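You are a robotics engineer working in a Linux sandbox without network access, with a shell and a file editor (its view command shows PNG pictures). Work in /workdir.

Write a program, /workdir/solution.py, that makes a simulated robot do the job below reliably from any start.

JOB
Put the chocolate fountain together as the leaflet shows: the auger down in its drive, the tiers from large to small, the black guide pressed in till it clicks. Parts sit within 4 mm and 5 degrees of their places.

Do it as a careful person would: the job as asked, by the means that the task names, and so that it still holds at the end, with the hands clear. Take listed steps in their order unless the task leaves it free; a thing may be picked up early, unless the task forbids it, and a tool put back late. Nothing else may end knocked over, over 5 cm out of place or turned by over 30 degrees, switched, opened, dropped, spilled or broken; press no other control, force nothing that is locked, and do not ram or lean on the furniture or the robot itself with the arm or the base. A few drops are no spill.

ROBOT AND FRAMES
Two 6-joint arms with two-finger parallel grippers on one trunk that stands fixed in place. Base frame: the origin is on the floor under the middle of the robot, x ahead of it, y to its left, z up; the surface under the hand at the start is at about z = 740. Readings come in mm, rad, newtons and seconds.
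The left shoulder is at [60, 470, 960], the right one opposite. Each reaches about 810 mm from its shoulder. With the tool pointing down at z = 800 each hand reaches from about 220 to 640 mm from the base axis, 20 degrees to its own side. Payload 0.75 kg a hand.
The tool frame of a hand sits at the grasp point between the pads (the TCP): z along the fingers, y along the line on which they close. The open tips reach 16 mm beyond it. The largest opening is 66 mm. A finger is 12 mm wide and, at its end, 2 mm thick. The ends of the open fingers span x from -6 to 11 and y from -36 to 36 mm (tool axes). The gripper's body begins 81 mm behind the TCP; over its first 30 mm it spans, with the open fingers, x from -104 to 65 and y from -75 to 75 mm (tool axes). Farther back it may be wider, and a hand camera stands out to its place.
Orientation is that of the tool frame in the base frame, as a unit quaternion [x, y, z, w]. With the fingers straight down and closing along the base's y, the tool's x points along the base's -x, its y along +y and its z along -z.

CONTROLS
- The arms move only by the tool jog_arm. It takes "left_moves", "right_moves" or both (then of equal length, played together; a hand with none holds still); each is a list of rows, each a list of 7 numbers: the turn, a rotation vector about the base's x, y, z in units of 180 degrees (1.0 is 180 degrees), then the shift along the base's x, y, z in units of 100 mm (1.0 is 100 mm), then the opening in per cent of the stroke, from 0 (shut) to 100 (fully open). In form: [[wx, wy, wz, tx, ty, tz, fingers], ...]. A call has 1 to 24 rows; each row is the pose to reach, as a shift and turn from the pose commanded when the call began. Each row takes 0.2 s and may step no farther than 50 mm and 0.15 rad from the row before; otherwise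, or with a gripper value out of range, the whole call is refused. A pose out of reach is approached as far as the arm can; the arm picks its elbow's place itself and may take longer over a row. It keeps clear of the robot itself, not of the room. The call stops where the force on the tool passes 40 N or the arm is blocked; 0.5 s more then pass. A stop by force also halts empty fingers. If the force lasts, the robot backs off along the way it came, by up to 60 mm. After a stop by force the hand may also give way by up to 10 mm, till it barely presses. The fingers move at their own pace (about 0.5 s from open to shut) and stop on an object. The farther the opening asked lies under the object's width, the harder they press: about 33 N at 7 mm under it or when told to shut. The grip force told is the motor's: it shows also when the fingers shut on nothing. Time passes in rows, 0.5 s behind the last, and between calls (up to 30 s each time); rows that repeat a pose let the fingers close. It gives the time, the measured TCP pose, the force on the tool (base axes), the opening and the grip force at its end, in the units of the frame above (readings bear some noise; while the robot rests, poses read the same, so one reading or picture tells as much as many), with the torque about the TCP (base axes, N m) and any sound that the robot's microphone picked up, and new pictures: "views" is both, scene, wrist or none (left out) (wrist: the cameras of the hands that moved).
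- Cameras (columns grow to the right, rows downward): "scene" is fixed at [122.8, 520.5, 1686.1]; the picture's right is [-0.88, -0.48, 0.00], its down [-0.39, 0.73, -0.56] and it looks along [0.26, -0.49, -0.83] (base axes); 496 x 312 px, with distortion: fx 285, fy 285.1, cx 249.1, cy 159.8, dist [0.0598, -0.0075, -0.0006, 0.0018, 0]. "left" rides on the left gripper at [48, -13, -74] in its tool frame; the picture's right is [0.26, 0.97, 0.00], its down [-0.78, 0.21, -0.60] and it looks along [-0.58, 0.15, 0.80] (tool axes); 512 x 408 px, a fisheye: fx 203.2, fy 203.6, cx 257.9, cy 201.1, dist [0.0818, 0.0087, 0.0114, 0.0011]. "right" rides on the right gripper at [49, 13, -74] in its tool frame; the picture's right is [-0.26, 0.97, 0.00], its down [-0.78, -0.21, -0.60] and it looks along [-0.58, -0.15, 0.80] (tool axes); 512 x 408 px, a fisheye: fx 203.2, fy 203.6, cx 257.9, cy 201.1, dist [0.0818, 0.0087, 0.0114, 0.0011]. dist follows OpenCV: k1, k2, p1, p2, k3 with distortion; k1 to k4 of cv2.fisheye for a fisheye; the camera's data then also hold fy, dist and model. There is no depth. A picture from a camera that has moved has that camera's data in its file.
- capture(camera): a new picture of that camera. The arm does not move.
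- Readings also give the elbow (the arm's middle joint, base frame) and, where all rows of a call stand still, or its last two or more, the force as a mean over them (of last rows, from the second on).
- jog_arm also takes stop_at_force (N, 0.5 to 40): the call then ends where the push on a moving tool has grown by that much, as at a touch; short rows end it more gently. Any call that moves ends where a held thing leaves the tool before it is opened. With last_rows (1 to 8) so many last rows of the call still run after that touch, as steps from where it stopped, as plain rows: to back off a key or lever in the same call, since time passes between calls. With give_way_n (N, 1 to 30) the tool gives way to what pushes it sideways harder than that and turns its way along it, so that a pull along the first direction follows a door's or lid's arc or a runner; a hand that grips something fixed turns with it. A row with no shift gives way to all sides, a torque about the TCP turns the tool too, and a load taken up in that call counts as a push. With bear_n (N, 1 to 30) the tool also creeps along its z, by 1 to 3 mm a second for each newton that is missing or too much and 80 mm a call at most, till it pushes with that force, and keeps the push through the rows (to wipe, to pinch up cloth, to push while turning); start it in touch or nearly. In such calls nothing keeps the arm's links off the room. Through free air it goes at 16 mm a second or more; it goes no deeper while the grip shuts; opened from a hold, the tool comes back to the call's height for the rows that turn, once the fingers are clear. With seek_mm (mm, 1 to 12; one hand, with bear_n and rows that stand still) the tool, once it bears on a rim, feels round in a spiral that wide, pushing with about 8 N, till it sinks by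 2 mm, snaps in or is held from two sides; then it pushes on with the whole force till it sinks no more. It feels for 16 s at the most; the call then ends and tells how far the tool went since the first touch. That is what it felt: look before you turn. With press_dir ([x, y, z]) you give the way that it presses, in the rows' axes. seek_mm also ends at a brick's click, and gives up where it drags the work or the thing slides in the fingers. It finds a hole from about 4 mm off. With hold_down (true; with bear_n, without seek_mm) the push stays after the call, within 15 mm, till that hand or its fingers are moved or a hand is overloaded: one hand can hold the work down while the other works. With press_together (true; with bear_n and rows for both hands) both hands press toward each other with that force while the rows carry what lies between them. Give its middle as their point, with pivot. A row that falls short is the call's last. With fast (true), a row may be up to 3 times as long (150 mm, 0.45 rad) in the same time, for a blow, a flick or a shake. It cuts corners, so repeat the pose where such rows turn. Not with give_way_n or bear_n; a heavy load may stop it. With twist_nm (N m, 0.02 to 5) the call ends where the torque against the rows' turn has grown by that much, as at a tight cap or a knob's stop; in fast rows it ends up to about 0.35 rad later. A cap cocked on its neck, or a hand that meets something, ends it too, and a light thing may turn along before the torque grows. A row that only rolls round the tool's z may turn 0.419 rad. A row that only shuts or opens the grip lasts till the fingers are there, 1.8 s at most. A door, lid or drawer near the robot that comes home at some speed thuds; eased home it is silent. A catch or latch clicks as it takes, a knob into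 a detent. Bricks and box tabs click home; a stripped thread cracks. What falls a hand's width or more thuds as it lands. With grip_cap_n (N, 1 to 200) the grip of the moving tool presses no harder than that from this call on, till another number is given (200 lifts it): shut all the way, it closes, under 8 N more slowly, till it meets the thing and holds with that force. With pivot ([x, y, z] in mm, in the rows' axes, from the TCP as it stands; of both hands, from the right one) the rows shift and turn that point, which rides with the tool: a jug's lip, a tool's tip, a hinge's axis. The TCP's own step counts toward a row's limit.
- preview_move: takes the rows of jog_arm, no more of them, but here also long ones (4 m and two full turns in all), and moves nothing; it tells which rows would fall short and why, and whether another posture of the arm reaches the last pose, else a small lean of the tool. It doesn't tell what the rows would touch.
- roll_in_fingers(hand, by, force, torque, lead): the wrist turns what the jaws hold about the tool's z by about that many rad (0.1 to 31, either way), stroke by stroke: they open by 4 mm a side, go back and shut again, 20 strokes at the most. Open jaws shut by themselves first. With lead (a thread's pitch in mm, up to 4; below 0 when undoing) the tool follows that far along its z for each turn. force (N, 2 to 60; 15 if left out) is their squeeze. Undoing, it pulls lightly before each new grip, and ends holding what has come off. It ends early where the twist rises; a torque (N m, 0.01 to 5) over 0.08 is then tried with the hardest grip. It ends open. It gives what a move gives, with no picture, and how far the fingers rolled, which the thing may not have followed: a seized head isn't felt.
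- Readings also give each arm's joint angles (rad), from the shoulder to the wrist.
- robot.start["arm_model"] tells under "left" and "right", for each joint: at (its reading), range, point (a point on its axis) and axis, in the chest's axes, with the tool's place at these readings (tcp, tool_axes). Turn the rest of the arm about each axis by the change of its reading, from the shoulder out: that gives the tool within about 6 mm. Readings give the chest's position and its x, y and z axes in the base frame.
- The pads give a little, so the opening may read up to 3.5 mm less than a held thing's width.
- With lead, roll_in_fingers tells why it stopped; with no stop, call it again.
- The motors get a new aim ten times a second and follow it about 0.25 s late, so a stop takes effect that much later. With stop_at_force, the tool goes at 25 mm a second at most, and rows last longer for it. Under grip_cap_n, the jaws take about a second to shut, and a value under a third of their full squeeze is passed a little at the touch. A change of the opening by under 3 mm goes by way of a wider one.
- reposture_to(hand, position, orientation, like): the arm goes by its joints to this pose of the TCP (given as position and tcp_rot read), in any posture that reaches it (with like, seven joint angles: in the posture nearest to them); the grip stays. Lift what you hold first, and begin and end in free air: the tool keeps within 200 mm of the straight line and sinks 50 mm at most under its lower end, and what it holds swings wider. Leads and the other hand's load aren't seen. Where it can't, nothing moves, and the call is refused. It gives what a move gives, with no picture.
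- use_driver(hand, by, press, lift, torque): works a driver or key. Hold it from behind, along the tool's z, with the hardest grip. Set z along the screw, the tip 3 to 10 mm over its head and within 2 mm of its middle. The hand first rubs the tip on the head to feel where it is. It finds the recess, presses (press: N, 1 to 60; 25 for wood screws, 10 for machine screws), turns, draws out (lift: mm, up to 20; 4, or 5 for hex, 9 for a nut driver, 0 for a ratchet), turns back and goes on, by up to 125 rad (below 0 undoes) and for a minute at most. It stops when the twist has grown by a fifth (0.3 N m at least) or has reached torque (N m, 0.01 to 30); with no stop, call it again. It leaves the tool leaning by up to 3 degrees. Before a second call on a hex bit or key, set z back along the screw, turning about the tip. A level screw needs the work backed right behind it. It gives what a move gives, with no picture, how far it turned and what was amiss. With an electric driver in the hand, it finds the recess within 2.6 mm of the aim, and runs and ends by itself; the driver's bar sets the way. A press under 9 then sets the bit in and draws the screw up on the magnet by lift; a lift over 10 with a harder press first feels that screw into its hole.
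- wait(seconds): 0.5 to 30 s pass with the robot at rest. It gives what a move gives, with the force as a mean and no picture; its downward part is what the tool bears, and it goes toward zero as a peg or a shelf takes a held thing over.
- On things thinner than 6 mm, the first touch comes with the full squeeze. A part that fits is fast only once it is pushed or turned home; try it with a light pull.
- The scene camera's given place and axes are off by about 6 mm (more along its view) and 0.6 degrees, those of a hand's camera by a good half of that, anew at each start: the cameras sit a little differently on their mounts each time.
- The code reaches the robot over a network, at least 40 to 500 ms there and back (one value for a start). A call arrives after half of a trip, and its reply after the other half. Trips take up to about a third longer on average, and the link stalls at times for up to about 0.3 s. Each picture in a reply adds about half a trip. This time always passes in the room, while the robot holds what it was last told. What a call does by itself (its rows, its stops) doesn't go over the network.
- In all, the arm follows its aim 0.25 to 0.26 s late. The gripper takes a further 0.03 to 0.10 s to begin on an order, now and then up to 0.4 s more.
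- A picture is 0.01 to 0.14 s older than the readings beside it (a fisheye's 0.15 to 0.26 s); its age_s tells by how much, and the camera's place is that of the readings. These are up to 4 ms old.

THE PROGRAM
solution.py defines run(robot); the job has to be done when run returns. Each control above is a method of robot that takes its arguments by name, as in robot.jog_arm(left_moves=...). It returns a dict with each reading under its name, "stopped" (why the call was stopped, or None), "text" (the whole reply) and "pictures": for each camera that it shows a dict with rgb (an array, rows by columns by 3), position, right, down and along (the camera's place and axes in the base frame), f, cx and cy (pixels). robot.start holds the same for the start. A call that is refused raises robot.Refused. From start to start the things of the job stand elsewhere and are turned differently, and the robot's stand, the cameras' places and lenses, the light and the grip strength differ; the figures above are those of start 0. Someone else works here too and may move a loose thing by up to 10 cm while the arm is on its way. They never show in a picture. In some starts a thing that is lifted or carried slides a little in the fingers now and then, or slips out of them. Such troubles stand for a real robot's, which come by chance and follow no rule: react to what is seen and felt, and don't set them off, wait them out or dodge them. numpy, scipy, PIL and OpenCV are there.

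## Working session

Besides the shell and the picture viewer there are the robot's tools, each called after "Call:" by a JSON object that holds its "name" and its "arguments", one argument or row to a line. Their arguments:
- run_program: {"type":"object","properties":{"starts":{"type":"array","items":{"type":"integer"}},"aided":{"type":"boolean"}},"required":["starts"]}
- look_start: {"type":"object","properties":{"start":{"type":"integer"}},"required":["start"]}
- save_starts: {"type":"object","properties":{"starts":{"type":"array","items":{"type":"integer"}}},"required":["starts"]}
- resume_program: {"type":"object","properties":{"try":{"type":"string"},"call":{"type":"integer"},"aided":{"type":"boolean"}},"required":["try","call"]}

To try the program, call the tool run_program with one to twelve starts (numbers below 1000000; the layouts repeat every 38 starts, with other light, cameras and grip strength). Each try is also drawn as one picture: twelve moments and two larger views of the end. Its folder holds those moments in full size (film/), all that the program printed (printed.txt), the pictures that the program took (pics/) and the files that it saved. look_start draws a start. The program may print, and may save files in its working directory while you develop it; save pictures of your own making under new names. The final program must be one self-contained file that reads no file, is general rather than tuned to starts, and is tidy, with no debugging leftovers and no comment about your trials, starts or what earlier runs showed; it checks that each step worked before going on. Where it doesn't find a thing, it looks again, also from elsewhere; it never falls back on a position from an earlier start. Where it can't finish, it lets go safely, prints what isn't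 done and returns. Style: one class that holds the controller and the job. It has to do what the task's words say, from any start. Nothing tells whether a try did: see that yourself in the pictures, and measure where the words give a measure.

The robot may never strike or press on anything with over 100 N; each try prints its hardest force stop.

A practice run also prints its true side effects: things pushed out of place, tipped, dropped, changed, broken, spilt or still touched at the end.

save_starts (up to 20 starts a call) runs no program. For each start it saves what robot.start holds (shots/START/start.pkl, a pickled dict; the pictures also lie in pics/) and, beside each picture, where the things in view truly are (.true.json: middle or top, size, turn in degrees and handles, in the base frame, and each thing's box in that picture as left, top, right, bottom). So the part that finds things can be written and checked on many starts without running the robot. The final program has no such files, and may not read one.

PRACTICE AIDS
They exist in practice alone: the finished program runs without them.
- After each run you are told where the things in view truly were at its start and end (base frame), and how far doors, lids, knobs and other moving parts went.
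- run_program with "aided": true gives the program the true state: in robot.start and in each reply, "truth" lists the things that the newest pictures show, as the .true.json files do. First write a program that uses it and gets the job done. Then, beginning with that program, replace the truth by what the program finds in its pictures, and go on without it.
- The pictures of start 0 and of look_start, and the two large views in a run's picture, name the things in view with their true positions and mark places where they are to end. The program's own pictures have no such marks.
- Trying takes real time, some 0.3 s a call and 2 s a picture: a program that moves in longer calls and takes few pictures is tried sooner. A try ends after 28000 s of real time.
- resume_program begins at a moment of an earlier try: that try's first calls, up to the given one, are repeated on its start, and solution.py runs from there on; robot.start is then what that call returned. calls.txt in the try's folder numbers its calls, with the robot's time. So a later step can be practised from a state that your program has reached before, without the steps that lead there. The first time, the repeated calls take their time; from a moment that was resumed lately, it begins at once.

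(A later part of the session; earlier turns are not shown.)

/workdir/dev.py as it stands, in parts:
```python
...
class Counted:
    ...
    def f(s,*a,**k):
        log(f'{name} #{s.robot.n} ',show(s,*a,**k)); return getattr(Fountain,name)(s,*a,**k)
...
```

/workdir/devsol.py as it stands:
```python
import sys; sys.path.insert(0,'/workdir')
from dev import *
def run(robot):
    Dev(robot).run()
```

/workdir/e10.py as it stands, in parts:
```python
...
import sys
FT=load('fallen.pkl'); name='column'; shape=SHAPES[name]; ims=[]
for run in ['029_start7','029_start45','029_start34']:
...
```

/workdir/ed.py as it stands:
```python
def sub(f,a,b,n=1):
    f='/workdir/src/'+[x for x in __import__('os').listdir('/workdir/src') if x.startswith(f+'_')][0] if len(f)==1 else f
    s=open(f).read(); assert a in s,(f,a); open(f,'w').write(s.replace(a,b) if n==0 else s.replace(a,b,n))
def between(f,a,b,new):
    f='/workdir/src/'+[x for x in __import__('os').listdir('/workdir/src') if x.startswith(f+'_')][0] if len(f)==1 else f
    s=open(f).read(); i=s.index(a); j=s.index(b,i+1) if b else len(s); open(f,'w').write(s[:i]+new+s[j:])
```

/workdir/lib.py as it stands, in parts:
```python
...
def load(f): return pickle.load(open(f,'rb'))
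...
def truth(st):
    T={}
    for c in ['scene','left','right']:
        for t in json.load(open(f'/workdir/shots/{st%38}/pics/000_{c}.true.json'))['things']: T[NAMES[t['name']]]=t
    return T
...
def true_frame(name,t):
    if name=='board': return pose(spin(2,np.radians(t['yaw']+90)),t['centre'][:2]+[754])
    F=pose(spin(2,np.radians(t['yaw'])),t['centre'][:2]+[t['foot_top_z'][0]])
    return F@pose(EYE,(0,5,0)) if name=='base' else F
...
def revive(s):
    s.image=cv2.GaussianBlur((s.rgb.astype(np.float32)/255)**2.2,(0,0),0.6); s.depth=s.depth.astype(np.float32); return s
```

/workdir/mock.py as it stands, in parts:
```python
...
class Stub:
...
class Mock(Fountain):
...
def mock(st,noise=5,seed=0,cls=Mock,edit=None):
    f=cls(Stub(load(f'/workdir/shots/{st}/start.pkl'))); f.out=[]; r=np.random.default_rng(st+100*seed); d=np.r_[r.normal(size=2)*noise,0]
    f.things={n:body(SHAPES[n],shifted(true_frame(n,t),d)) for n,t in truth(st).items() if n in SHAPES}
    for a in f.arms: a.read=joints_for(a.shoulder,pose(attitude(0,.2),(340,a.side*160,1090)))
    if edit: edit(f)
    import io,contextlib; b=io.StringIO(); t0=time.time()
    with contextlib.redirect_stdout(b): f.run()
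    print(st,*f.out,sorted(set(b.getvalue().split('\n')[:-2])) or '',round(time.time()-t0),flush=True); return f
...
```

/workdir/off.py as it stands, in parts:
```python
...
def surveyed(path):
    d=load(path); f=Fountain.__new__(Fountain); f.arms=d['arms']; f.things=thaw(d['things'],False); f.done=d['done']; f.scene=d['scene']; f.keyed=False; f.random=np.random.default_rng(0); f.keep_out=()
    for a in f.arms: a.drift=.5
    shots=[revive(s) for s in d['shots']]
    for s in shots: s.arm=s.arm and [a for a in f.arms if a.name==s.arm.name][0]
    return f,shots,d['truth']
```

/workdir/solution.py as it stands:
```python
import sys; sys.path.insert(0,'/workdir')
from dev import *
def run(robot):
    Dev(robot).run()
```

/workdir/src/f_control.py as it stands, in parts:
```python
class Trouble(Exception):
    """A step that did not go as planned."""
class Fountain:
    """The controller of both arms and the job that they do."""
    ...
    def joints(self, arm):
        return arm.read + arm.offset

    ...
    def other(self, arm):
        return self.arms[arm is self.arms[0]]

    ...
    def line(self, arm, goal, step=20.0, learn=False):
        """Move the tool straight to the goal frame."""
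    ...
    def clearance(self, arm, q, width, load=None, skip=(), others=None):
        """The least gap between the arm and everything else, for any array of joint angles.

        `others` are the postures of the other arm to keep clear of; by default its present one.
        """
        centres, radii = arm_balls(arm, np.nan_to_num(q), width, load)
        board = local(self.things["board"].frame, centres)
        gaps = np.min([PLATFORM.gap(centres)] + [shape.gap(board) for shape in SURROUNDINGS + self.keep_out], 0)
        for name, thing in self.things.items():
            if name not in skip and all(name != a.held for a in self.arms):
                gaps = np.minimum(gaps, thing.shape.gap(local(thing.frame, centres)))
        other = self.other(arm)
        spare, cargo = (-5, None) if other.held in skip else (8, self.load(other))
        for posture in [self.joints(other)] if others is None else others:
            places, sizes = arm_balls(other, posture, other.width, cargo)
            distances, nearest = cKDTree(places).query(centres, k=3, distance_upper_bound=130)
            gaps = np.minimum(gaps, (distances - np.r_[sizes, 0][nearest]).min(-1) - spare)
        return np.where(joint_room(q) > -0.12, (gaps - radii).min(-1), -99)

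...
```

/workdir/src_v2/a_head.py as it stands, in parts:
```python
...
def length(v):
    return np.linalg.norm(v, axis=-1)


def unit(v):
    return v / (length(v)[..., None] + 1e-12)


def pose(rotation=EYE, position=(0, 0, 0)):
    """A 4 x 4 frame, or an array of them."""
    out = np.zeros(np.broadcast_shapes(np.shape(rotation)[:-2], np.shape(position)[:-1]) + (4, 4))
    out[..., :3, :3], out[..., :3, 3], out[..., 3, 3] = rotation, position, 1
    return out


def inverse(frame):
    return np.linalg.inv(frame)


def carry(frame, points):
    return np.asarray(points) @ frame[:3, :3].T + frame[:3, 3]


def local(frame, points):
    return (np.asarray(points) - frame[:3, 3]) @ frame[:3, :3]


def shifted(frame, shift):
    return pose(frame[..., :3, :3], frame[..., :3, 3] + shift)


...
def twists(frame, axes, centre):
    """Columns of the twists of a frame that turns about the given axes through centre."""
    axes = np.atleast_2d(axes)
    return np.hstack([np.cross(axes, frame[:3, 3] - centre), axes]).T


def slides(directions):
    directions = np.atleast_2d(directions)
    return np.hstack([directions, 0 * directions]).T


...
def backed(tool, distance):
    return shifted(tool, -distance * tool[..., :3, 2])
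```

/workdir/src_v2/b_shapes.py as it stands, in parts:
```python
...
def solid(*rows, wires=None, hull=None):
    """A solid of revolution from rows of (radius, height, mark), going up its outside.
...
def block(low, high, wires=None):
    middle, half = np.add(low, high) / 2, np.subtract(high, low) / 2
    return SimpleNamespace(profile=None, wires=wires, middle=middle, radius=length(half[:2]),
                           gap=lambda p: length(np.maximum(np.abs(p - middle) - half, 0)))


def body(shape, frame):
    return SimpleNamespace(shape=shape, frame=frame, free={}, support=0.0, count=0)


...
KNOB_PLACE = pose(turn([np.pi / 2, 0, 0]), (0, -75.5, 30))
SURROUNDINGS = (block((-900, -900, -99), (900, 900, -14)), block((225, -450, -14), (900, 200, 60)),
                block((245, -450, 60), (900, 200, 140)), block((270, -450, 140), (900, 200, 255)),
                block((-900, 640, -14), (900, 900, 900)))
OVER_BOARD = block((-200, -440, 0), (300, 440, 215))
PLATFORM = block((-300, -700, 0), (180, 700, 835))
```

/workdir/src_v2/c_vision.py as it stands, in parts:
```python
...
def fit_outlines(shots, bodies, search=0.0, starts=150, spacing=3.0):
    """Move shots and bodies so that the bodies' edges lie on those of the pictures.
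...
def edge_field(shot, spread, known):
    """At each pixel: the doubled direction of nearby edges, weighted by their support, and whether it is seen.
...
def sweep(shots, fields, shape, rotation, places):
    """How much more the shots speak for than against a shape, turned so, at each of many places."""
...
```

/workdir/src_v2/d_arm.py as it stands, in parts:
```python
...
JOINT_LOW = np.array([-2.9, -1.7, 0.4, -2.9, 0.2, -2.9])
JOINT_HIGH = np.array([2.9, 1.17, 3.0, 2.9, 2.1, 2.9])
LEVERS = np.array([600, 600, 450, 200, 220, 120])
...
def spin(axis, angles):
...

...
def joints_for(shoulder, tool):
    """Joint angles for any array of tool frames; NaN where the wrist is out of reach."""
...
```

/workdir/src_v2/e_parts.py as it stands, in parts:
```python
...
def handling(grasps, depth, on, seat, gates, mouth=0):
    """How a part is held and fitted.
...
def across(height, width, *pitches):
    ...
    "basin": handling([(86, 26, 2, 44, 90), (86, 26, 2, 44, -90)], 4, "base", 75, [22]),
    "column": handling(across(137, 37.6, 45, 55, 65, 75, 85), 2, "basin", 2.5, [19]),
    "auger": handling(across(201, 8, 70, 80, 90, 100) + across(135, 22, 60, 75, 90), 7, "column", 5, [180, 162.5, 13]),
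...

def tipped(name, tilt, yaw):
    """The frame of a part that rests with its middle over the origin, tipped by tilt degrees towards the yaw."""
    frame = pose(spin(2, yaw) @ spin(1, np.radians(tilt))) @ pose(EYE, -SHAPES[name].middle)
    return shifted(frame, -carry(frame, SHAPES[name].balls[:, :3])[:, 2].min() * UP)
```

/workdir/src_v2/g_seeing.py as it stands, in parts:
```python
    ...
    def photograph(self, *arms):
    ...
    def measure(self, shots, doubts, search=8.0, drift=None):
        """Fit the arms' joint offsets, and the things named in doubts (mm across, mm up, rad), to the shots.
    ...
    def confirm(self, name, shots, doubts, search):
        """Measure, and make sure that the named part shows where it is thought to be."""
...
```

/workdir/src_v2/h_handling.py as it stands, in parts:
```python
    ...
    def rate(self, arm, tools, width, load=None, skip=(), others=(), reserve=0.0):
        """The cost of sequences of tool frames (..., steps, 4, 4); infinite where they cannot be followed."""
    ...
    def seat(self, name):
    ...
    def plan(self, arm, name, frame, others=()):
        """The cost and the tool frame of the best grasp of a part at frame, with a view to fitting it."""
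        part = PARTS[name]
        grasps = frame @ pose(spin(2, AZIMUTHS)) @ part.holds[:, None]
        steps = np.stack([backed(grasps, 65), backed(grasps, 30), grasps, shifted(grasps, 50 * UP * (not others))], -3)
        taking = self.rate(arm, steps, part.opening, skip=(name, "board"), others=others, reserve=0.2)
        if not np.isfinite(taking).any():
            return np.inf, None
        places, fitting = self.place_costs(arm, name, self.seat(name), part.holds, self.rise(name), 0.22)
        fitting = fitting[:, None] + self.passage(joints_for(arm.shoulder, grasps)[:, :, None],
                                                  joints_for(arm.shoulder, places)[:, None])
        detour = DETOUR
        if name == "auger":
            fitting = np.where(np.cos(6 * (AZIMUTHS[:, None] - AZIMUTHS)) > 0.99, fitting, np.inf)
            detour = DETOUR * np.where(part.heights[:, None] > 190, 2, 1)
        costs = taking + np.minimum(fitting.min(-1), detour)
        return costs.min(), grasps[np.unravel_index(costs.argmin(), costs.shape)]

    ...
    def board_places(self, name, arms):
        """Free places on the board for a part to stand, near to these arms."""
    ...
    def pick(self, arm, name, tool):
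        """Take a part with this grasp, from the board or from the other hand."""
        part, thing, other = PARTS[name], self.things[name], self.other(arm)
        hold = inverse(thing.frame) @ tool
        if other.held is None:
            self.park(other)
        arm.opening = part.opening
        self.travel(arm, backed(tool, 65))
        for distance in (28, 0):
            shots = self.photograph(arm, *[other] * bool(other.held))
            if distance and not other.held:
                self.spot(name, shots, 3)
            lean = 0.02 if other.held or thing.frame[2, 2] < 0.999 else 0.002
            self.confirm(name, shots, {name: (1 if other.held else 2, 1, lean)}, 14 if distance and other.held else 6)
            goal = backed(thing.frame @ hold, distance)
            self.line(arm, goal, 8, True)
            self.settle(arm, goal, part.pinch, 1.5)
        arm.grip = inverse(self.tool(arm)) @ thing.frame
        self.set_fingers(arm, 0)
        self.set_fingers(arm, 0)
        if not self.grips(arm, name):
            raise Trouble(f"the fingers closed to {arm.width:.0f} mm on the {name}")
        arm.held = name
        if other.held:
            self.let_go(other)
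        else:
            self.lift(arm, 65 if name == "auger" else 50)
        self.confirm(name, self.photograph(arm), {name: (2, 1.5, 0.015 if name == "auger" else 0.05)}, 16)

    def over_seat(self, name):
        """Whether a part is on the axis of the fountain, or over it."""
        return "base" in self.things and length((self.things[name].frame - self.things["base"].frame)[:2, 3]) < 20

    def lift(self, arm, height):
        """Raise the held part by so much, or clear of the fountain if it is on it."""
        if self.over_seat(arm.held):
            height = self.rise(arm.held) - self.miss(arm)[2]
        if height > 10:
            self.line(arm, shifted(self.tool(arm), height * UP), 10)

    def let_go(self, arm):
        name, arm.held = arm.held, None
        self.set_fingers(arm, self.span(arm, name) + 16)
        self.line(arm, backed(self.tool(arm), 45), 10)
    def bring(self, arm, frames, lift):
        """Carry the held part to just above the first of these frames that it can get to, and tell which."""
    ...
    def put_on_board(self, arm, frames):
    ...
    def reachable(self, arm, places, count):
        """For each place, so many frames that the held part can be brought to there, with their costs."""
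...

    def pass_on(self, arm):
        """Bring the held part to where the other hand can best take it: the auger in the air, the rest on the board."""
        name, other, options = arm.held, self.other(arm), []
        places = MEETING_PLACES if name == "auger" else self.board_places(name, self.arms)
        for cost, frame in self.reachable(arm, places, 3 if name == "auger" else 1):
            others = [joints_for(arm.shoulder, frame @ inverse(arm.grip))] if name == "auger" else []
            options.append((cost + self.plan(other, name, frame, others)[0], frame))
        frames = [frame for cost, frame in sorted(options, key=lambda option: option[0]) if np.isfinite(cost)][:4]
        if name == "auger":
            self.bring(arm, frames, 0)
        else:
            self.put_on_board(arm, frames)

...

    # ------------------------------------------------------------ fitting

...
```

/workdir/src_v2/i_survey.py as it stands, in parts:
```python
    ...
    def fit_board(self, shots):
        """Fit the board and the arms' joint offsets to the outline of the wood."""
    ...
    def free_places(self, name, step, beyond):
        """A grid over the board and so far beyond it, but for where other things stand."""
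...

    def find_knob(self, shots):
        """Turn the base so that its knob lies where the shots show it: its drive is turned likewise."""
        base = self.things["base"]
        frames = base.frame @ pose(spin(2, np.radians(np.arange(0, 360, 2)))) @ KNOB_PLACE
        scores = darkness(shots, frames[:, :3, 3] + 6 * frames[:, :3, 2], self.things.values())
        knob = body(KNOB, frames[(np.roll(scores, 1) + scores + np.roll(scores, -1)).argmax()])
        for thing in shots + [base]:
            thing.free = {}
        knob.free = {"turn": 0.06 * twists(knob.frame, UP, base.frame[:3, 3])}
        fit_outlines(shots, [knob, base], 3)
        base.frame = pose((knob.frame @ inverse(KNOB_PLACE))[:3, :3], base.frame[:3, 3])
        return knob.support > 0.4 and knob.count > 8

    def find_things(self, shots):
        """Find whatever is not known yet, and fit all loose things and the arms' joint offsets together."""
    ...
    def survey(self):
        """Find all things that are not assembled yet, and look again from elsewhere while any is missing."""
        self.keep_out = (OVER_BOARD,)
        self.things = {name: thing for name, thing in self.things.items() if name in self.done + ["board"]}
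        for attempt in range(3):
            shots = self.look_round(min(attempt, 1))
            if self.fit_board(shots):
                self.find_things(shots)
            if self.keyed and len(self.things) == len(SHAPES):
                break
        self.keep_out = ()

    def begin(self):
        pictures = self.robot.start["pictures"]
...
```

```bash
cd /workdir && python - <<'E'
from ed import *
between('b','SURROUNDINGS = ','OVER_BOARD','''COLUMN_SKETCH = solid((0, 0, -2), (25, 0, 0), (25, 40, 0), (16, 185, 0), (0, 185, -1))
TABLE_AND_WALL = block((-900, -900, -99), (900, 900, -14)), block((-900, 640, -14), (900, 900, 900))
LEAFLET = tuple(block((front, -450, low), (900, 200, high))
                for front, low, high in ((225, -14, 60), (245, 60, 140), (270, 140, 255)))
''')
sub('f','''        gaps = np.min([PLATFORM.gap(centres)] + [shape.gap(board) for shape in SURROUNDINGS + self.keep_out], 0)
''','''        room = TABLE_AND_WALL + self.keep_out + (() if "leaflet" in skip else LEAFLET)
        gaps = np.min([PLATFORM.gap(centres)] + [shape.gap(board) for shape in room], 0)
''')
sub('e','''handling(across(137, 37.6, 45, 55, 65, 75, 85), 2, "basin", 2.5, [19]),''','''handling(across(137, 37.6, 45, 55, 65, 75, 85) + across(55, 49.8, 105, 120, 135)
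                       + across(22, 49.8, 125, 140), 2, "basin", 2.5, [19]),''')
sub('e','''

def tipped(''','''SLANTS = [pose(spin(2, yaw) @ spin(1, tilt)) @ pose(EYE, -80 * UP) for yaw in (0.9, 1.4) for tilt in (0.8, 1.4)]


def stands(frame):
    return frame[2, 2] > 0.997


def tipped(''')
sub('h','''        taking = self.rate(arm, steps, part.opening, skip=(name, "board"), others=others, reserve=0.2)
''','''        skip = name, "board" if stands(frame) else "leaflet"
        taking = self.rate(arm, steps, part.opening, skip=skip, others=others, reserve=0.2)
''')
sub('h','''0.02 if other.held or thing.frame[2, 2] < 0.999 else 0.002''','''0.002 if stands(thing.frame) and not other.held else 0.02''')
sub('h','''0.015 if name == "auger" else 0.05)}, 16)
''','''0.015 if name == "auger" else 0.05)}, 16)
        if not stands(thing.frame) and self.clearance(arm, self.joints(arm), arm.width, self.load(arm), others=[]) < 0:
            self.draw_out(arm)

    def draw_out(self, arm):
        """Draw a part that had fallen by the leaflet back along its own length and up, till it is clear."""
        tool, along = self.tool(arm), unit(self.things[arm.held].frame[:3, 2] * [1, 1, 0])
        shifts = np.mgrid[-300:301:20, 0:201:20].reshape(2, -1).T @ [along, UP]
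        paths = shifted(tool, shifts[:, None] * np.linspace(0.1, 1, 10)[:, None])
        costs = self.rate(arm, paths, arm.width, self.load(arm), ("leaflet",), None) + length(shifts) / 200
        costs += self.rate(arm, paths[:, -2:], arm.width, self.load(arm), (), None)
        if not np.isfinite(costs.min()):
            raise Trouble(f"the {arm.held} cannot be drawn clear")
        self.line(arm, paths[costs.argmin(), -1], 10)
        self.confirm(arm.held, self.photograph(arm), {arm.held: (2, 1.5, 0.05)}, 16)
''')
between('h','    def pass_on(','    # ------------------------------------------------------------ fitting','''    def meeting_frames(self, arm, places, in_air):
        """The frames of the held part at these places where the other hand can best take it."""
        options = []
        for cost, frame in self.reachable(arm, places, 3 if in_air else 1):
            others = [joints_for(arm.shoulder, frame @ inverse(arm.grip))] if in_air else []
            options.append((cost + self.plan(self.other(arm), arm.held, frame, others)[0], frame))
        return [frame for cost, frame in sorted(options, key=lambda option: option[0]) if np.isfinite(cost)][:4]

    def pass_on(self, arm):
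        """Bring the held part to the other hand: on the board if it can be stood there, else in the air."""
        if arm.held == "auger":
            return self.bring(arm, self.meeting_frames(arm, MEETING_PLACES, True), 0)
        frames = self.meeting_frames(arm, self.board_places(arm.held, self.arms), False)
        if frames:
            return self.put_on_board(arm, frames)
        places = [shifted(place, 60 * UP) @ pose(spin(2, -arm.side * yaw) @ spin(1, tilt)) @ pose(EYE, -80 * UP)
                  for place in MEETING_PLACES[1::2] for yaw in (0.8, 1.4) for tilt in (0.8, 1.4)]
        return self.bring(arm, self.meeting_frames(arm, places, True), 0)

    def set_down(self, arm):
        """Leave a held part on the board, laid flat if it cannot be stood up."""
        if arm.held:
            self.lift(arm, 0)
            spots = self.board_places(arm.held, [arm])
            flat = [spot @ tipped(arm.held, 90, yaw) for spot in spots for yaw in (0, np.pi / 2, -np.pi / 2)]
            places = flat if arm.held == "auger" else spots + flat * (arm.held == "column")
            self.put_on_board(arm, [frame for _, frame in self.reachable(arm, places, 1)])

''')
between('e','SLANTS = ','\n\ndef stands','')
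sub('i','''    def find_knob(''','''    def overhangs(self, name):
        """Whether a part is missing, or so near to the board's edge that it may have tipped."""
        if name not in self.things:
            return True
        return (np.abs(local(self.things["board"].frame, self.things[name].frame[:3, 3])[:2]) > (155, 395)).any()

    def find_tipped(self, name, shots):
        """Look for a part that leans or lies, on the board or beside it, and take that if it fits the shots better."""
        board, shape, known = self.things["board"], SHAPES[name], self.things.pop(name, None)
        others, places = list(self.things.values()), self.free_places(name, 12, 160)
        places = places[local(board.frame, places)[:, 0] > -200]
        places -= np.minimum(3 * board.shape.gap(local(board.frame, places)), 14)[:, None] * UP
        fields, guesses = [edge_field(shot, 2.5, others) for shot in shots], []
        sketch, tilts, count = (COLUMN_SKETCH, (40, 65, 90), 20) if name == "column" else (shape, (11,), 8)
        for frame in [tipped(name, tilt, 2 * np.pi * k / count) for tilt in tilts for k in range(count)]:
            scores = sweep(shots, fields, sketch, frame[:3, :3], places + frame[:3, 3])
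            guesses.append((scores.max(), body(shape, shifted(frame, places[scores.argmax()]))))
        guesses = [guess for _, guess in sorted(guesses, key=lambda guess: -guess[0])[:16]]
        for shot in shots:
            shot.free = {}
        for guess in guesses:
            axes, middle = guess.frame[:3, :3].T, carry(guess.frame, shape.middle)
            guess.free = {name: np.c_[slides(axes * [[6], [6], [10]]), 0.12 * twists(guess.frame, axes[:2], middle)]}
            fit_outlines(shots, [guess], 14)
        best = max(guesses, key=lambda guess: (guess.support - 0.4) * np.sqrt(guess.count))
        if known:
            self.things[name] = known
        if best.support > 0.5 and best.count > 150 and not (known and stands(best.frame)):
            self.things[name] = best

    def find_knob(''')
between('i','        for attempt in range(3):','        self.keep_out = ()\n\n    def begin','''        seen = []
        for attempt in range(3):
            shots = self.look_round(min(attempt, 1))
            if self.fit_board(shots):
                self.find_things(shots)
                seen = seen[-6:] + [shot for shot in shots if shot.arm]
            if self.keyed and len(self.things) == len(SHAPES):
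                break
        for name in PARTS:
            if seen and name not in self.done + ["auger"] and self.overhangs(name):
                self.measure(seen, {}, 0, 0.5)
                self.find_tipped(name, seen)
''')
E
cat > e11.py <<'E'
from off import *
import sys,lib
def test(run,first=1):
    st=int(run.split('start')[1]); f,shots,T=surveyed(f'runs/{run}/survey{first}.pkl'); k=[first]; t0=time.time()
    def look_round(stray=0):
        p=f'runs/{run}/survey{k[0]}.pkl'
        if not os.path.exists(p): p=f'runs/{run}/survey{first}.pkl'
        k[0]+=1; sh=[revive(s) for s in load(p)['shots']]
        for s in sh: s.arm=s.arm and [a for a in f.arms if a.name==s.arm.name][0]
        return sh
    f.look_round=look_round; ft=f.find_tipped
    def find_tipped(name,shots):
        was=f.things.get(name); ft(name,shots); b=f.things.get(name)
        print(run,name,'was',was and '%.2f'%was.support,'true',truth(st)[name]['centre'],truth(st)[name]['tilt'],'kept' if b is was else '%.2f/%d %s tilt %.0f to %.0f'%(b.support,b.count,carry(b.frame,b.shape.middle),np.degrees(np.arccos(b.frame[2,2])),np.degrees(np.arctan2(b.frame[1,2],b.frame[0,2]))),round(time.time()-t0),flush=True)
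    f.find_tipped=find_tipped; Fountain.survey(f); return f
if __name__=='__main__':
    for r in sys.argv[1:]: test(r.split(':')[0],int((r+':1').split(':')[1]))
E
python - <<'E'
import sys; sys.path.insert(0,'/workdir')
from lib import *
for st in range(38):
    T=truth(st); B=true_frame('board',T['board'])
    o=[(n,local(B,t['centre'])[:2].round()) for n,t in T.items() if n in PARTS and (np.abs(local(B,t['centre'])[:2])>(150,390)).any()]
    if o: print(st,o)
E
export OMP_NUM_THREADS=1 OPENBLAS_NUM_THREADS=1; (python e11.py 029_start7 029_start45 027_start33 027_start33:3 > v/o1.txt 2>&1 &  python e11.py 029_start34 029_start72 027_start33:5 > v/o2.txt 2>&1; wait); cat v/o1.txt v/o2.txt
```

```text
0 [('column', array([ 177., -285.]))]
1 [('column', array([ 159., -352.])), ('crown', array([-165.,  311.]))]
2 [('crown', array([-153.,  295.]))]
4 [('column', array([ 170., -156.]))]
5 [('column', array([ 159., -267.]))]
7 [('column', array([ 262., -175.])), ('large', array([ -69., -395.])), ('crown', array([-161.,  272.]))]
8 [('column', array([-168.,  -11.]))]
9 [('column', array([ 165., -146.]))]
10 [('column', array([ 177., -275.]))]
12 [('large', array([ -69., -391.]))]
13 [('large', array([ -66., -404.])), ('crown', array([-168.,  238.]))]
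14 [('column', array([ 104., -394.])), ('crown', array([-156.,  232.]))]
15 [('small', array([-152.,    2.]))]
16 [('column', array([ 152., -300.]))]
17 [('column', array([ 160., -260.]))]
19 [('column', array([ 164., -123.])), ('guide', array([-165.,   39.]))]
20 [('large', array([-114., -391.])), ('crown', array([-155.,  245.]))]
21 [('column', array([ 107., -393.])), ('guide', array([-169.,  -36.]))]
22 [('crown', array([-165.,  272.])), ('guide', array([-162.,  -19.]))]
23 [('column', array([ 155., -216.]))]
24 [('large', array([ -73., -404.])), ('small', array([-152.,  208.]))]
26 [('large', array([ -96., -409.])), ('crown', array([-160.,  282.]))]
27 [('large', array([ -63., -407.])), ('crown', array([-164.,  224.]))]
28 [('column', array([ 167., -226.]))]
29 [('crown', array([-150.,  323.]))]
31 [('column', array([ 153., -217.]))]
32 [('large', array([-110., -399.])), ('crown', array([-158.,  280.]))]
33 [('column', array([ 171., -279.])), ('large', array([-122., -406.]))]
34 [('column', array([ 297., -238.])), ('large', array([-108., -406.]))]
35 [('column', array([ 159., -237.])), ('large', array([ -62., -397.]))]
36 [('column', array([ 168., -347.]))]
029_start7 column was None true [720.0, -135.0, 818.0] 50 0.66/745 [ 720.9 -132.1  818.7] tilt 50 to -1 79
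029_start7 crown was 0.82 true [305.0, 320.0, 768.0] 0 kept 93
029_start45 column was None true [720.0, -135.0, 818.0] 50 0.57/766 [ 719.3 -131.2  818.4] tilt 51 to -1 84
029_start45 crown was 0.76 true [305.0, 320.0, 768.0] 0 kept 94
027_start33 column was 0.72 true [643.0, -201.0, 846.0] 0 kept 34
027_start33 large was 0.54 true [352.0, -333.0, 772.0] 10 0.75/327 [ 361.6 -331.4  772.7] tilt 10 to -110 39
027_start33 large was 0.54 true [352.0, -333.0, 772.0] 10 0.75/361 [ 360.9 -331.   773.7] tilt 10 to -110 13
029_start34 column was None true [777.0, -201.0, 765.0] 90 0.58/602 [ 773.1 -207.3  764.6] tilt 90 to -9 83
029_start34 large was 0.67 true [375.0, -376.0, 775.0] 0 kept 96
029_start72 column was None true [777.0, -201.0, 765.0] 90 0.58/579 [ 772.5 -206.2  764.3] tilt 90 to -9 85
029_start72 large was 0.70 true [375.0, -376.0, 775.0] 0 kept 96
027_start33 large was 0.52 true [352.0, -333.0, 772.0] 10 0.74/550 [ 361.3 -331.3  773. ] tilt 9 to -110 33
```

```bash
cd /workdir && python - <<'E'
from ed import *
between('i','    def overhangs(','    def find_tipped(','')
sub('i','''        if best.support > 0.5 and best.count > 150 and not (known and stands(best.frame)):
            self.things[name] = best
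''','''        if best.support > (known.support + 0.08 if known else 0.5) and best.count > 150:
            self.things[name] = best
''')
sub('i','''            if seen and name not in self.done + ["auger"] and self.overhangs(name):
''','''            doubtful = name not in self.things or self.things[name].support < 0.66
            if seen and doubtful and name not in self.done + ["auger"]:
''')
E
cat > e12.py <<'E'
from mock import *
FT=load('fallen.pkl')
class M(Mock):
    def pick(s,arm,name,tool):
        h=inverse(s.things[name].frame)@tool
        if name=='column': print('  pick',arm.name,'z %.0f rel %.0f'%(carry(h,PARTS[name].pinch)[2],np.degrees(np.arccos(-h[2,2]))),'tool',tool[:3,3],tool[:3,2]*10,'q',joints_for(arm.shoulder,tool),'part',s.things[name].frame[:3,3],s.things[name].frame[:3,2]*10,file=sys.stderr)
        return super().pick(arm,name,tool)
    def draw_out(s,arm):
        a=s.tool(arm); super().draw_out(arm); print('  drawn',(s.tool(arm)-a)[:3,3],s.clearance(arm,s.joints(arm),arm.width,s.load(arm)),file=sys.stderr)
    def install(s,n): return super().install(n) if n in ('basin','column') or len(sys.argv)>3 else False
for st in eval(sys.argv[1]):
  for seed in range(int(sys.argv[2])):
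    def edit(f):
        d=f.things['board'].frame[:3,3]-true_frame('board',truth(st)['board'])[:3,3]
        if st in FT: f.things['column'].frame=shifted(FT[st],d)
        if st==33: F=tipped('large',10,np.radians(-110)); f.things['large'].frame=shifted(F,np.array([352,-333,772])+d-carry(F,SHAPES['large'].middle))
    mock(st,seed=seed,cls=M,edit=edit)
E
(python e12.py [7] 3 > v/o1.txt 2>&1 &  python e12.py [34] 3 > v/o2.txt 2>&1; wait); python e12.py [33] 1 all; cat v/o1.txt v/o2.txt
```

```text
33 baL | coR | auR | laR | miR | smL | crL | guR |  4
  pick right z 55 rel 105 tool [ 691.8 -129.5  798.2] [ 8.2  1.2 -5.6] q [ 0.6  1.1  0.9 -1.1  0.4  1.5] part [ 649.8 -128.   759.1] [ 7.6 -0.2  6.5]
  drawn [-120.     3.3   60. ] 44.58752083491379
  pick left z 137 rel 45 tool [ 420.4   58.9 1029.6] [ 1.7 -6.2 -7.6] q [-0.7  0.3  1.5 -0.5  0.9 -1.7] part [ 396.6  -77.7 1006.4] [1.7 9.7 1.7]
7 baL | coR coL |  11
  pick right z 55 rel 105 tool [ 693.7 -140.4  798.2] [ 8.2  1.2 -5.6] q [ 0.6  1.1  1.  -1.1  0.4  1.5] part [ 651.7 -138.9  759.1] [ 7.6 -0.2  6.5]
  drawn [-80.    2.2 160. ] 51.202801720409106
  pick left z 137 rel 45 tool [ 340.3  -31.1 1029.6] [ 0.8 -6.  -7.9] q [-1.   0.4  1.3 -0.4  0.9 -2.1] part [ 316.6 -167.7 1006.4] [1.7 9.7 1.7]
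7 baL | coR coL |  9
  pick right z 55 rel 105 tool [ 694.3 -138.9  798.2] [ 8.2  1.2 -5.6] q [ 0.6  1.1  0.9 -1.1  0.4  1.5] part [ 652.3 -137.3  759.1] [ 7.6 -0.2  6.5]
  drawn [-120.     3.3   60. ] 44.58752083491402
  pick left z 137 rel 45 tool [ 360.9   30.9 1061.9] [ 2.6 -6.1 -7.5] q [-0.9  0.2  1.5 -0.3  0.8 -0.8] part [290.  -41.2 964.3] [5.  5.1 7. ]
7 baL | coR coL |  9
  pick right z 22 rel 140 tool [ 704.5 -201.4  767.3] [ 7.7 -0.4 -6.4] q [ 0.5  1.1  0.9 -1.   0.5  1.5] part [ 682.5 -197.2  763.8] [ 9.9 -1.7 -0. ]
  drawn [-177.5   29.7  140. ] 55.25987882983362
  pick left z 137 rel 55 tool [ 451.7  132.8 1030.2] [ 0.9 -7.4 -6.7] q [-0.5  0.2  1.6 -0.8  1.  -0.6] part [ 355.1   33.4 1006.4] [6.9 7.1 1.7]
34 baL | coR coL |  11
34 baL | FAIL column ['column: the column is out of reach'] 0
  pick right z 22 rel 140 tool [ 707.2 -192.   767.3] [ 7.7 -0.4 -6.4] q [ 0.5  1.2  0.8 -0.9  0.5  1.4] part [ 685.2 -187.8  763.8] [ 9.9 -1.7 -0. ]
  drawn [-177.5   29.7  140. ] 55.25987882983347
  pick left z 137 rel 55 tool [ 371.7  132.8 1030.2] [ 0.9 -7.4 -6.7] q [-0.6  0.   1.9 -0.9  0.8 -0.6] part [ 275.1   33.4 1006.4] [6.9 7.1 1.7]
34 baL | coR coL |  8  pick right z 137 rel 65 tool [ 644.9 -204.4  894.6] [ 1.3  9.  -4.2] q [ 0.2  1.   0.9  1.2  1.2 -1.8] part [ 645.  -203.8  754. ] [ 0.  0. 10.]
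```

```bash
cd /workdir && python - <<'E'
from mock import *
np.set_printoptions(precision=2)
S=load('shots/34/start.pkl'); print(S['arm_model']['right']['range'],S['arm_model']['right']['at'])
FT=load('fallen.pkl'); f=Mock(Stub(S)); f.things={n:body(SHAPES[n],true_frame(n,t)) for n,t in truth(34).items() if n in SHAPES}; f.things['column'].frame=shifted(FT[34],[3,4,0]); f.things['basin'].frame=f.seat('basin')
a=f.arms[1]
for z in (12,22,35):
  for p in (130,135,140,145,150,155):
    part=handling(across(z,49.8,p),2,'basin',2.5,[19]); g=f.things['column'].frame@pose(spin(2,AZIMUTHS))@part.holds[0]
    steps=np.stack([backed(g,65),backed(g,30),g,shifted(g,50*UP)],-3); q=joints_for(a.shoulder,steps)
    ok=np.isfinite(q).all((1,2)); gap=f.clearance(a,q,66,None,('column','leaflet'),[]).min(-1)
    print(z,p,[(int(np.degrees(AZIMUTHS[i])),round(q[i,2,1],2).item(),round(q[i,3,2],2).item(),round(q[i,:,4].min(),2).item(),int(gap[i])) for i in np.where(ok&(gap>-3))[0]])
E
```

```text
[[-3.05433, 3.05433], [-1.81514, 1.22173], [0.0, 0.0], [0.03491, 3.10669], [-3.05433, 3.05433], [-1.8326, 2.19911], [-3.05433, 3.05433]] [0.87214, 0.10821, 0.0, 1.30079, 0.00035, 1.74515, 0.86917]
12 130 [(0, 1.26, 0.58, 0.78, 10), (7, 1.17, 0.76, 0.6, 6), (14, 1.12, 0.89, 0.43, -2)]
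12 135 [(0, 1.21, 0.73, 0.7, 11), (7, 1.15, 0.86, 0.55, 6), (14, 1.1, 0.97, 0.39, 0)]
12 140 [(-7, 1.26, 0.69, 0.8, 7), (0, 1.19, 0.83, 0.66, 8), (7, 1.14, 0.94, 0.53, 1), (14, 1.1, 1.03, 0.4, -2)]
12 145 [(-7, 1.24, 0.8, 0.76, 0), (0, 1.18, 0.91, 0.64, 2), (7, 1.14, 1.0, 0.53, -1)]
12 150 []
12 155 []
22 130 [(7, 1.22, 0.66, 0.62, 6), (14, 1.16, 0.81, 0.45, 2)]
22 135 [(0, 1.27, 0.62, 0.71, 11), (7, 1.19, 0.78, 0.56, 6), (14, 1.14, 0.9, 0.4, 1)]
22 140 [(0, 1.23, 0.75, 0.67, 11), (7, 1.17, 0.87, 0.53, 7)]
22 145 [(-7, 1.28, 0.71, 0.76, 0), (0, 1.22, 0.83, 0.65, 2), (7, 1.17, 0.93, 0.54, 0)]
22 150 []
22 155 []
35 130 [(14, 1.22, 0.68, 0.48, 2)]
35 135 [(7, 1.26, 0.65, 0.57, 6), (14, 1.19, 0.79, 0.41, 2), (22, 1.15, 0.9, 0.25, -2)]
35 140 [(7, 1.23, 0.76, 0.54, 7), (14, 1.18, 0.87, 0.4, 2)]
35 145 [(0, 1.28, 0.72, 0.65, 2), (7, 1.22, 0.83, 0.54, 2)]
35 150 []
35 155 []
```

```bash
cd /workdir && python - <<'E'
from ed import *
sub('e','across(22, 49.8, 125, 140)','across(15, 49.8, 125, 135, 141)')
sub('d','2.9, 1.17, 3.0','2.9, 1.19, 3.0')
E
(python e12.py [7] 3 > v/o1.txt 2>&1 &  python e12.py [34] 5 > v/o2.txt 2>&1; wait); cat v/o1.txt v/o2.txt | cut -c1-200; cp devsol.py solution.py
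```

```text
  pick right z 55 rel 105 tool [ 691.8 -129.5  798.2] [ 8.2  1.2 -5.6] q [ 0.6  1.1  0.9 -1.1  0.4  1.5] part [ 649.8 -128.   759.1] [ 7.6 -0.2  6.5]
  drawn [-120.     3.3   60. ] 44.58752083491379
  pick left z 137 rel 45 tool [ 420.4   58.9 1029.6] [ 1.7 -6.2 -7.6] q [-0.7  0.3  1.5 -0.5  0.9 -1.7] part [ 396.6  -77.7 1006.4] [1.7 9.7 1.7]
7 baL | coR coL |  11
  pick right z 55 rel 105 tool [ 693.7 -140.4  798.2] [ 8.2  1.2 -5.6] q [ 0.6  1.1  1.  -1.1  0.4  1.5] part [ 651.7 -138.9  759.1] [ 7.6 -0.2  6.5]
  drawn [-80.    2.2 160. ] 51.202801720409106
  pick left z 137 rel 45 tool [ 340.3  -31.1 1029.6] [ 0.8 -6.  -7.9] q [-1.   0.4  1.3 -0.4  0.9 -2.1] part [ 316.6 -167.7 1006.4] [1.7 9.7 1.7]
7 baL | coR coL |  9
  pick right z 55 rel 105 tool [ 694.3 -138.9  798.2] [ 8.2  1.2 -5.6] q [ 0.6  1.1  0.9 -1.1  0.4  1.5] part [ 652.3 -137.3  759.1] [ 7.6 -0.2  6.5]
  drawn [-80.    2.2 160. ] 51.20280172040908
  pick left z 137 rel 45 tool [ 340.3  -31.1 1029.6] [ 0.8 -6.  -7.9] q [-1.   0.4  1.3 -0.4  0.9 -2.1] part [ 316.6 -167.7 1006.4] [1.7 9.7 1.7]
7 baL | coR coL |  10
  pick right z 15 rel 135 tool [ 697.9 -200.3  767.3] [ 7.1 -0.3 -7. ] q [ 0.5  1.1  0.9 -0.8  0.5  1.3] part [ 682.5 -197.2  763.8] [ 9.9 -1.7 -0. ]
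  drawn [-177.5   29.7  140. ] 55.25987882983346
  pick left z 137 rel 55 tool [ 451.7  132.8 1030.2] [ 0.9 -7.4 -6.7] q [-0.5  0.2  1.6 -0.8  1.  -0.6] part [ 355.1   33.4 1006.4] [6.9 7.1 1.7]
34 baL | coR coL |  9
  pick right z 15 rel 135 tool [ 703.4 -194.2  767.3] [ 7.1 -0.3 -7. ] q [ 0.5  1.2  0.8 -0.7  0.6  1.2] part [ 688.  -191.2  763.8] [ 9.9 -1.7 -0. ]
  drawn [-177.5   29.7  140. ] 55.25987882983328
  pick left z 137 rel 55 tool [ 451.7  132.8 1030.2] [ 0.9 -7.4 -6.7] q [-0.5  0.2  1.6 -0.8  1.  -0.6] part [ 355.1   33.4 1006.4] [6.9 7.1 1.7]
34 baL | coR coL |  8
  pick right z 15 rel 135 tool [ 700.6 -190.9  767.3] [ 7.1 -0.3 -7. ] q [ 0.5  1.2  0.8 -0.7  0.6  1.3] part [ 685.2 -187.8  763.8] [ 9.9 -1.7 -0. ]
  drawn [-177.5   29.7  140. ] 55.2598788298333
  pick left z 137 rel 55 tool [ 451.7  132.8 1030.2] [ 0.9 -7.4 -6.7] q [-0.5  0.2  1.6 -0.8  1.  -0.6] part [ 355.1   33.4 1006.4] [6.9 7.1 1.7]
34 baL | coR coL |  8
  pick right z 15 rel 135 tool [ 700.9 -192.4  767.3] [ 7.1 -0.3 -7. ] q [ 0.5  1.2  0.8 -0.7  0.6  1.3] part [ 685.5 -189.3  763.8] [ 9.9 -1.7 -0. ]
  drawn [-177.5   29.7  140. ] 55.259878829833426
  pick left z 137 rel 55 tool [ 451.7  132.8 1030.2] [ 0.9 -7.4 -6.7] q [-0.5  0.2  1.6 -0.8  1.  -0.6] part [ 355.1   33.4 1006.4] [6.9 7.1 1.7]
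34 baL | coR coL |  9
  pick right z 15 rel 135 tool [ 690.2 -189.2  767.3] [ 7.  -1.2 -7.1] q [ 0.6  1.2  0.8 -0.8  0.7  1.2] part [ 674.7 -186.7  763.8] [ 9.9 -1.7 -0. ]
  drawn [-197.3   33.    60. ] 52.043831209930374
  pick left z 137 rel 55 tool [ 451.7  132.8 1030.3] [ 1.3 -8.  -5.9] q [-0.5  0.2  1.7 -1.   0.9 -0.4] part [ 355.1   33.4 1006.4] [6.9 7.1 1.7]
34 baL | coR coL |  8
```

Call:
{"name": "run_program", "arguments": {
  "starts": [7,45,34,72,33,71],
  "aided": true
}}

```text
start 7: the program ran to its end; ended at 430 s after 216 calls; force stops 0; side effects: none; picture: runs/031_start7/film.png
truly, at the start (base frame, mm): fountain base middle [541.0, 44.0, 802.0], turned -91.0 degrees; fountain basin middle [522.0, 357.0, 773.0], turned 71.0 degrees; fountain column middle [720.0, -135.0, 818.0], turned -114.0 degrees; fountain auger middle [532.0, -271.0, 861.0], turned -91.0 degrees; large tier middle [385.0, -349.0, 775.0], turned -88.0 degrees; middle tier middle [354.0, -76.0, 772.0], turned 155.0 degrees; small tier middle [358.0, 176.0, 771.0], turned -91.0 degrees; fountain crown middle [305.0, 320.0, 768.0], turned -91.0 degrees; auger guide middle [427.0, 78.0, 771.0], turned -94.0 degrees; auger holder middle [532.0, -271.0, 776.0], turned -91.0 degrees; walnut serving board middle [461.0, 45.0, 747.0], turned -91.0 degrees
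truly, at the end (base frame, mm): fountain base middle [541.0, 44.0, 802.0], turned -91.0 degrees; fountain basin middle [546.0, 43.0, 848.0], turned 61.0 degrees; fountain column middle [353.0, 399.0, 779.0], turned -129.0 degrees; fountain auger middle [532.0, -271.0, 861.0], turned -91.0 degrees; large tier middle [385.0, -349.0, 775.0], turned -88.0 degrees; middle tier middle [354.0, -76.0, 772.0], turned 155.0 degrees; small tier middle [358.0, 176.0, 771.0], turned -91.0 degrees; fountain crown middle [305.0, 320.0, 768.0], turned -91.0 degrees; auger guide middle [427.0, 78.0, 771.0], turned -94.0 degrees; auger holder middle [532.0, -271.0, 776.0], turned -91.0 degrees
column: the column is not where it was expected
column: the column is not where it was expected
column: the column is not where it was expected
column: the column is not where it was expected
column: the column is not where it was expected
column: the column is not where it was expected
column: the column is not where it was expected
while clearing the left hand: the column is not where it was expected
Not fitted: column, auger, large, middle, small, crown, guide

start 45: the program ran to its end; ended at 1179 s after 602 calls; force stops 0; side effects: none; picture: runs/031_start45/film.png
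truly, at the start (base frame, mm): fountain base middle [541.0, 44.0, 802.0], turned -91.0 degrees; fountain basin middle [522.0, 357.0, 773.0], turned 71.0 degrees; fountain column middle [720.0, -134.0, 818.0], turned -114.0 degrees; fountain auger middle [533.0, -271.0, 861.0], turned -91.0 degrees; large tier middle [385.0, -349.0, 775.0], turned -88.0 degrees; middle tier middle [354.0, -76.0, 772.0], turned 155.0 degrees; small tier middle [357.0, 176.0, 771.0], turned -91.0 degrees; fountain crown middle [305.0, 320.0, 768.0], turned -91.0 degrees; auger guide middle [427.0, 78.0, 771.0], turned -94.0 degrees; auger holder middle [533.0, -271.0, 776.0], turned -91.0 degrees; walnut serving board middle [461.0, 45.0, 747.0], turned -91.0 degrees
truly, at the end (base frame, mm): fountain base middle [541.0, 44.0, 802.0], turned -91.0 degrees; fountain basin middle [547.0, 44.0, 848.0], turned 83.0 degrees; fountain column middle [547.0, 43.0, 924.0], turned -164.0 degrees; large tier middle [547.0, 44.0, 903.0], turned 9.0 degrees; middle tier middle [547.0, 44.0, 945.0], turned 162.0 degrees; small tier middle [547.0, 43.0, 984.0], turned -38.0 degrees; fountain crown middle [548.0, 43.0, 1019.0], turned -24.0 degrees; auger guide middle [545.0, 40.0, 1031.0], turned -126.0 degrees; auger holder middle [533.0, -271.0, 776.0], turned -91.0 degrees
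basin: the basin is not where it was expected
The fountain is assembled and its guide has clicked.

start 34: the program ran to its end; ended at 454 s after 229 calls; force stops 0; side effects: fount column on the floor; picture: runs/031_start34/film.png
truly, at the start (base frame, mm): fountain base middle [556.0, 33.0, 802.0], turned -89.0 degrees; fountain basin middle [523.0, 248.0, 773.0], turned -89.0 degrees; fountain column middle [777.0, -201.0, 765.0], turned 81.0 degrees; fountain auger middle [556.0, -282.0, 861.0], turned -89.0 degrees; large tier middle [375.0, -376.0, 775.0], turned -106.0 degrees; middle tier middle [512.0, -155.0, 772.0], turned 166.0 degrees; small tier middle [362.0, 126.0, 771.0], turned 167.0 degrees; fountain crown middle [352.0, 364.0, 768.0], turned -10.0 degrees; auger guide middle [407.0, 2.0, 771.0], turned 29.0 degrees; walnut serving board middle [476.0, 32.0, 747.0], turned -89.0 degrees; auger holder middle [556.0, -282.0, 776.0], turned -89.0 degrees
truly, at the end (base frame, mm): fountain base middle [556.0, 33.0, 802.0], turned -89.0 degrees; fountain basin middle [561.0, 34.0, 848.0], turned -88.0 degrees; fountain column middle [-1337.0, -2041.0, 25.0], turned -123.0 degrees; fountain auger middle [556.0, -282.0, 861.0], turned -89.0 degrees; large tier middle [375.0, -376.0, 775.0], turned -106.0 degrees; middle tier middle [512.0, -155.0, 772.0], turned 166.0 degrees; small tier middle [362.0, 126.0, 771.0], turned 167.0 degrees; fountain crown middle [352.0, 364.0, 768.0], turned -10.0 degrees; auger guide middle [407.0, 2.0, 771.0], turned 29.0 degrees; auger holder middle [556.0, -282.0, 776.0], turned -89.0 degrees
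column: the column is not where it was expected
column: the column is not where it was expected
column: the fingers closed to 0 mm on the column
column: the column is not where it was expected
column: the column is not where it was expected
column: the fingers closed to 0 mm on the column
column: the column is not where it was expected
while clearing the right hand: the column is not where it was expected
Not fitted: column, auger, large, middle, small, crown, guide

start 72: the program ran to its end; ended at 900 s after 502 calls; force stops 0; side effects: none; picture: runs/031_start72/film.png
truly, at the start (base frame, mm): fountain base middle [556.0, 33.0, 802.0], turned -89.0 degrees; fountain basin middle [523.0, 248.0, 773.0], turned -89.0 degrees; fountain column middle [777.0, -201.0, 765.0], turned 81.0 degrees; fountain auger middle [556.0, -282.0, 861.0], turned -89.0 degrees; large tier middle [375.0, -376.0, 775.0], turned -106.0 degrees; middle tier middle [512.0, -156.0, 772.0], turned 166.0 degrees; small tier middle [362.0, 126.0, 771.0], turned 167.0 degrees; fountain crown middle [352.0, 364.0, 768.0], turned -10.0 degrees; auger guide middle [407.0, 1.0, 771.0], turned 29.0 degrees; walnut serving board middle [476.0, 32.0, 747.0], turned -89.0 degrees; auger holder middle [556.0, -282.0, 776.0], turned -89.0 degrees
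truly, at the end (base frame, mm): fountain base middle [556.0, 33.0, 802.0], turned -89.0 degrees; fountain basin middle [561.0, 32.0, 848.0], turned -82.0 degrees; fountain column middle [562.0, 33.0, 924.0], turned 3.0 degrees; large tier middle [562.0, 32.0, 903.0], turned -8.0 degrees; middle tier middle [562.0, 33.0, 945.0], turned -149.0 degrees; small tier middle [562.0, 32.0, 984.0], turned -140.0 degrees; fountain crown middle [562.0, 33.0, 1019.0], turned -118.0 degrees; auger guide middle [566.0, 34.0, 1031.0], turned 16.0 degrees; auger holder middle [557.0, -282.0, 776.0], turned -89.0 degrees
The fountain is assembled and its guide has clicked.

start 33: the program ran to its end; ended at 765 s after 442 calls; force stops 0; side effects: none; picture: runs/031_start33/film.png
truly, at the start (base frame, mm): fountain base middle [580.0, -2.0, 802.0], turned 137.0 degrees; fountain basin middle [570.0, 249.0, 773.0], turned -81.0 degrees; fountain column middle [643.0, -201.0, 846.0], turned -83.0 degrees; fountain auger middle [550.0, -238.0, 861.0], turned -89.0 degrees; large tier middle [352.0, -333.0, 772.0], turned -10.0 degrees; middle tier middle [371.0, -110.0, 772.0], turned 107.0 degrees; small tier middle [321.0, 170.0, 771.0], turned -100.0 degrees; fountain crown middle [356.0, 386.0, 768.0], turned -4.0 degrees; auger guide middle [409.0, 63.0, 771.0], turned 147.0 degrees; walnut serving board middle [467.0, 75.0, 747.0], turned -89.0 degrees; auger holder middle [550.0, -238.0, 776.0], turned -89.0 degrees
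truly, at the end (base frame, mm): fountain base middle [580.0, -2.0, 802.0], turned 137.0 degrees; fountain basin middle [576.0, -6.0, 848.0], turned -123.0 degrees; fountain column middle [576.0, -7.0, 924.0], turned -98.0 degrees; large tier middle [575.0, -7.0, 903.0], turned 105.0 degrees; middle tier middle [576.0, -7.0, 945.0], turned 63.0 degrees; small tier middle [576.0, -7.0, 984.0], turned -25.0 degrees; fountain crown middle [576.0, -7.0, 1019.0], turned 63.0 degrees; auger guide middle [575.0, -3.0, 1031.0], turned 110.0 degrees
The fountain is assembled and its guide has clicked.

start 71: the program ran to its end; ended at 839 s after 474 calls; force stops 0; side effects: none; picture: runs/031_start71/film.png
truly, at the start (base frame, mm): fountain base middle [580.0, -2.0, 802.0], turned 137.0 degrees; fountain basin middle [570.0, 249.0, 773.0], turned -81.0 degrees; fountain column middle [643.0, -201.0, 846.0], turned -83.0 degrees; fountain auger middle [550.0, -238.0, 861.0], turned -89.0 degrees; large tier middle [352.0, -333.0, 772.0], turned -10.0 degrees; middle tier middle [371.0, -110.0, 772.0], turned 107.0 degrees; small tier middle [321.0, 170.0, 771.0], turned -100.0 degrees; fountain crown middle [356.0, 386.0, 768.0], turned -4.0 degrees; auger guide middle [409.0, 63.0, 771.0], turned 147.0 degrees; walnut serving board middle [467.0, 75.0, 747.0], turned -89.0 degrees; auger holder middle [550.0, -238.0, 776.0], turned -89.0 degrees
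truly, at the end (base frame, mm): fountain base middle [580.0, -2.0, 802.0], turned 137.0 degrees; fountain basin middle [577.0, -6.0, 848.0], turned -73.0 degrees; fountain column middle [577.0, -6.0, 924.0], turned -98.0 degrees; large tier middle [578.0, -6.0, 903.0], turned 104.0 degrees; middle tier middle [578.0, -6.0, 945.0], turned 58.0 degrees; small tier middle [578.0, -6.0, 984.0], turned -24.0 degrees; fountain crown middle [578.0, -6.0, 1019.0], turned 73.0 degrees; auger guide middle [577.0, -3.0, 1031.0], turned 110.0 degrees
The fountain is assembled and its guide has clicked.
```

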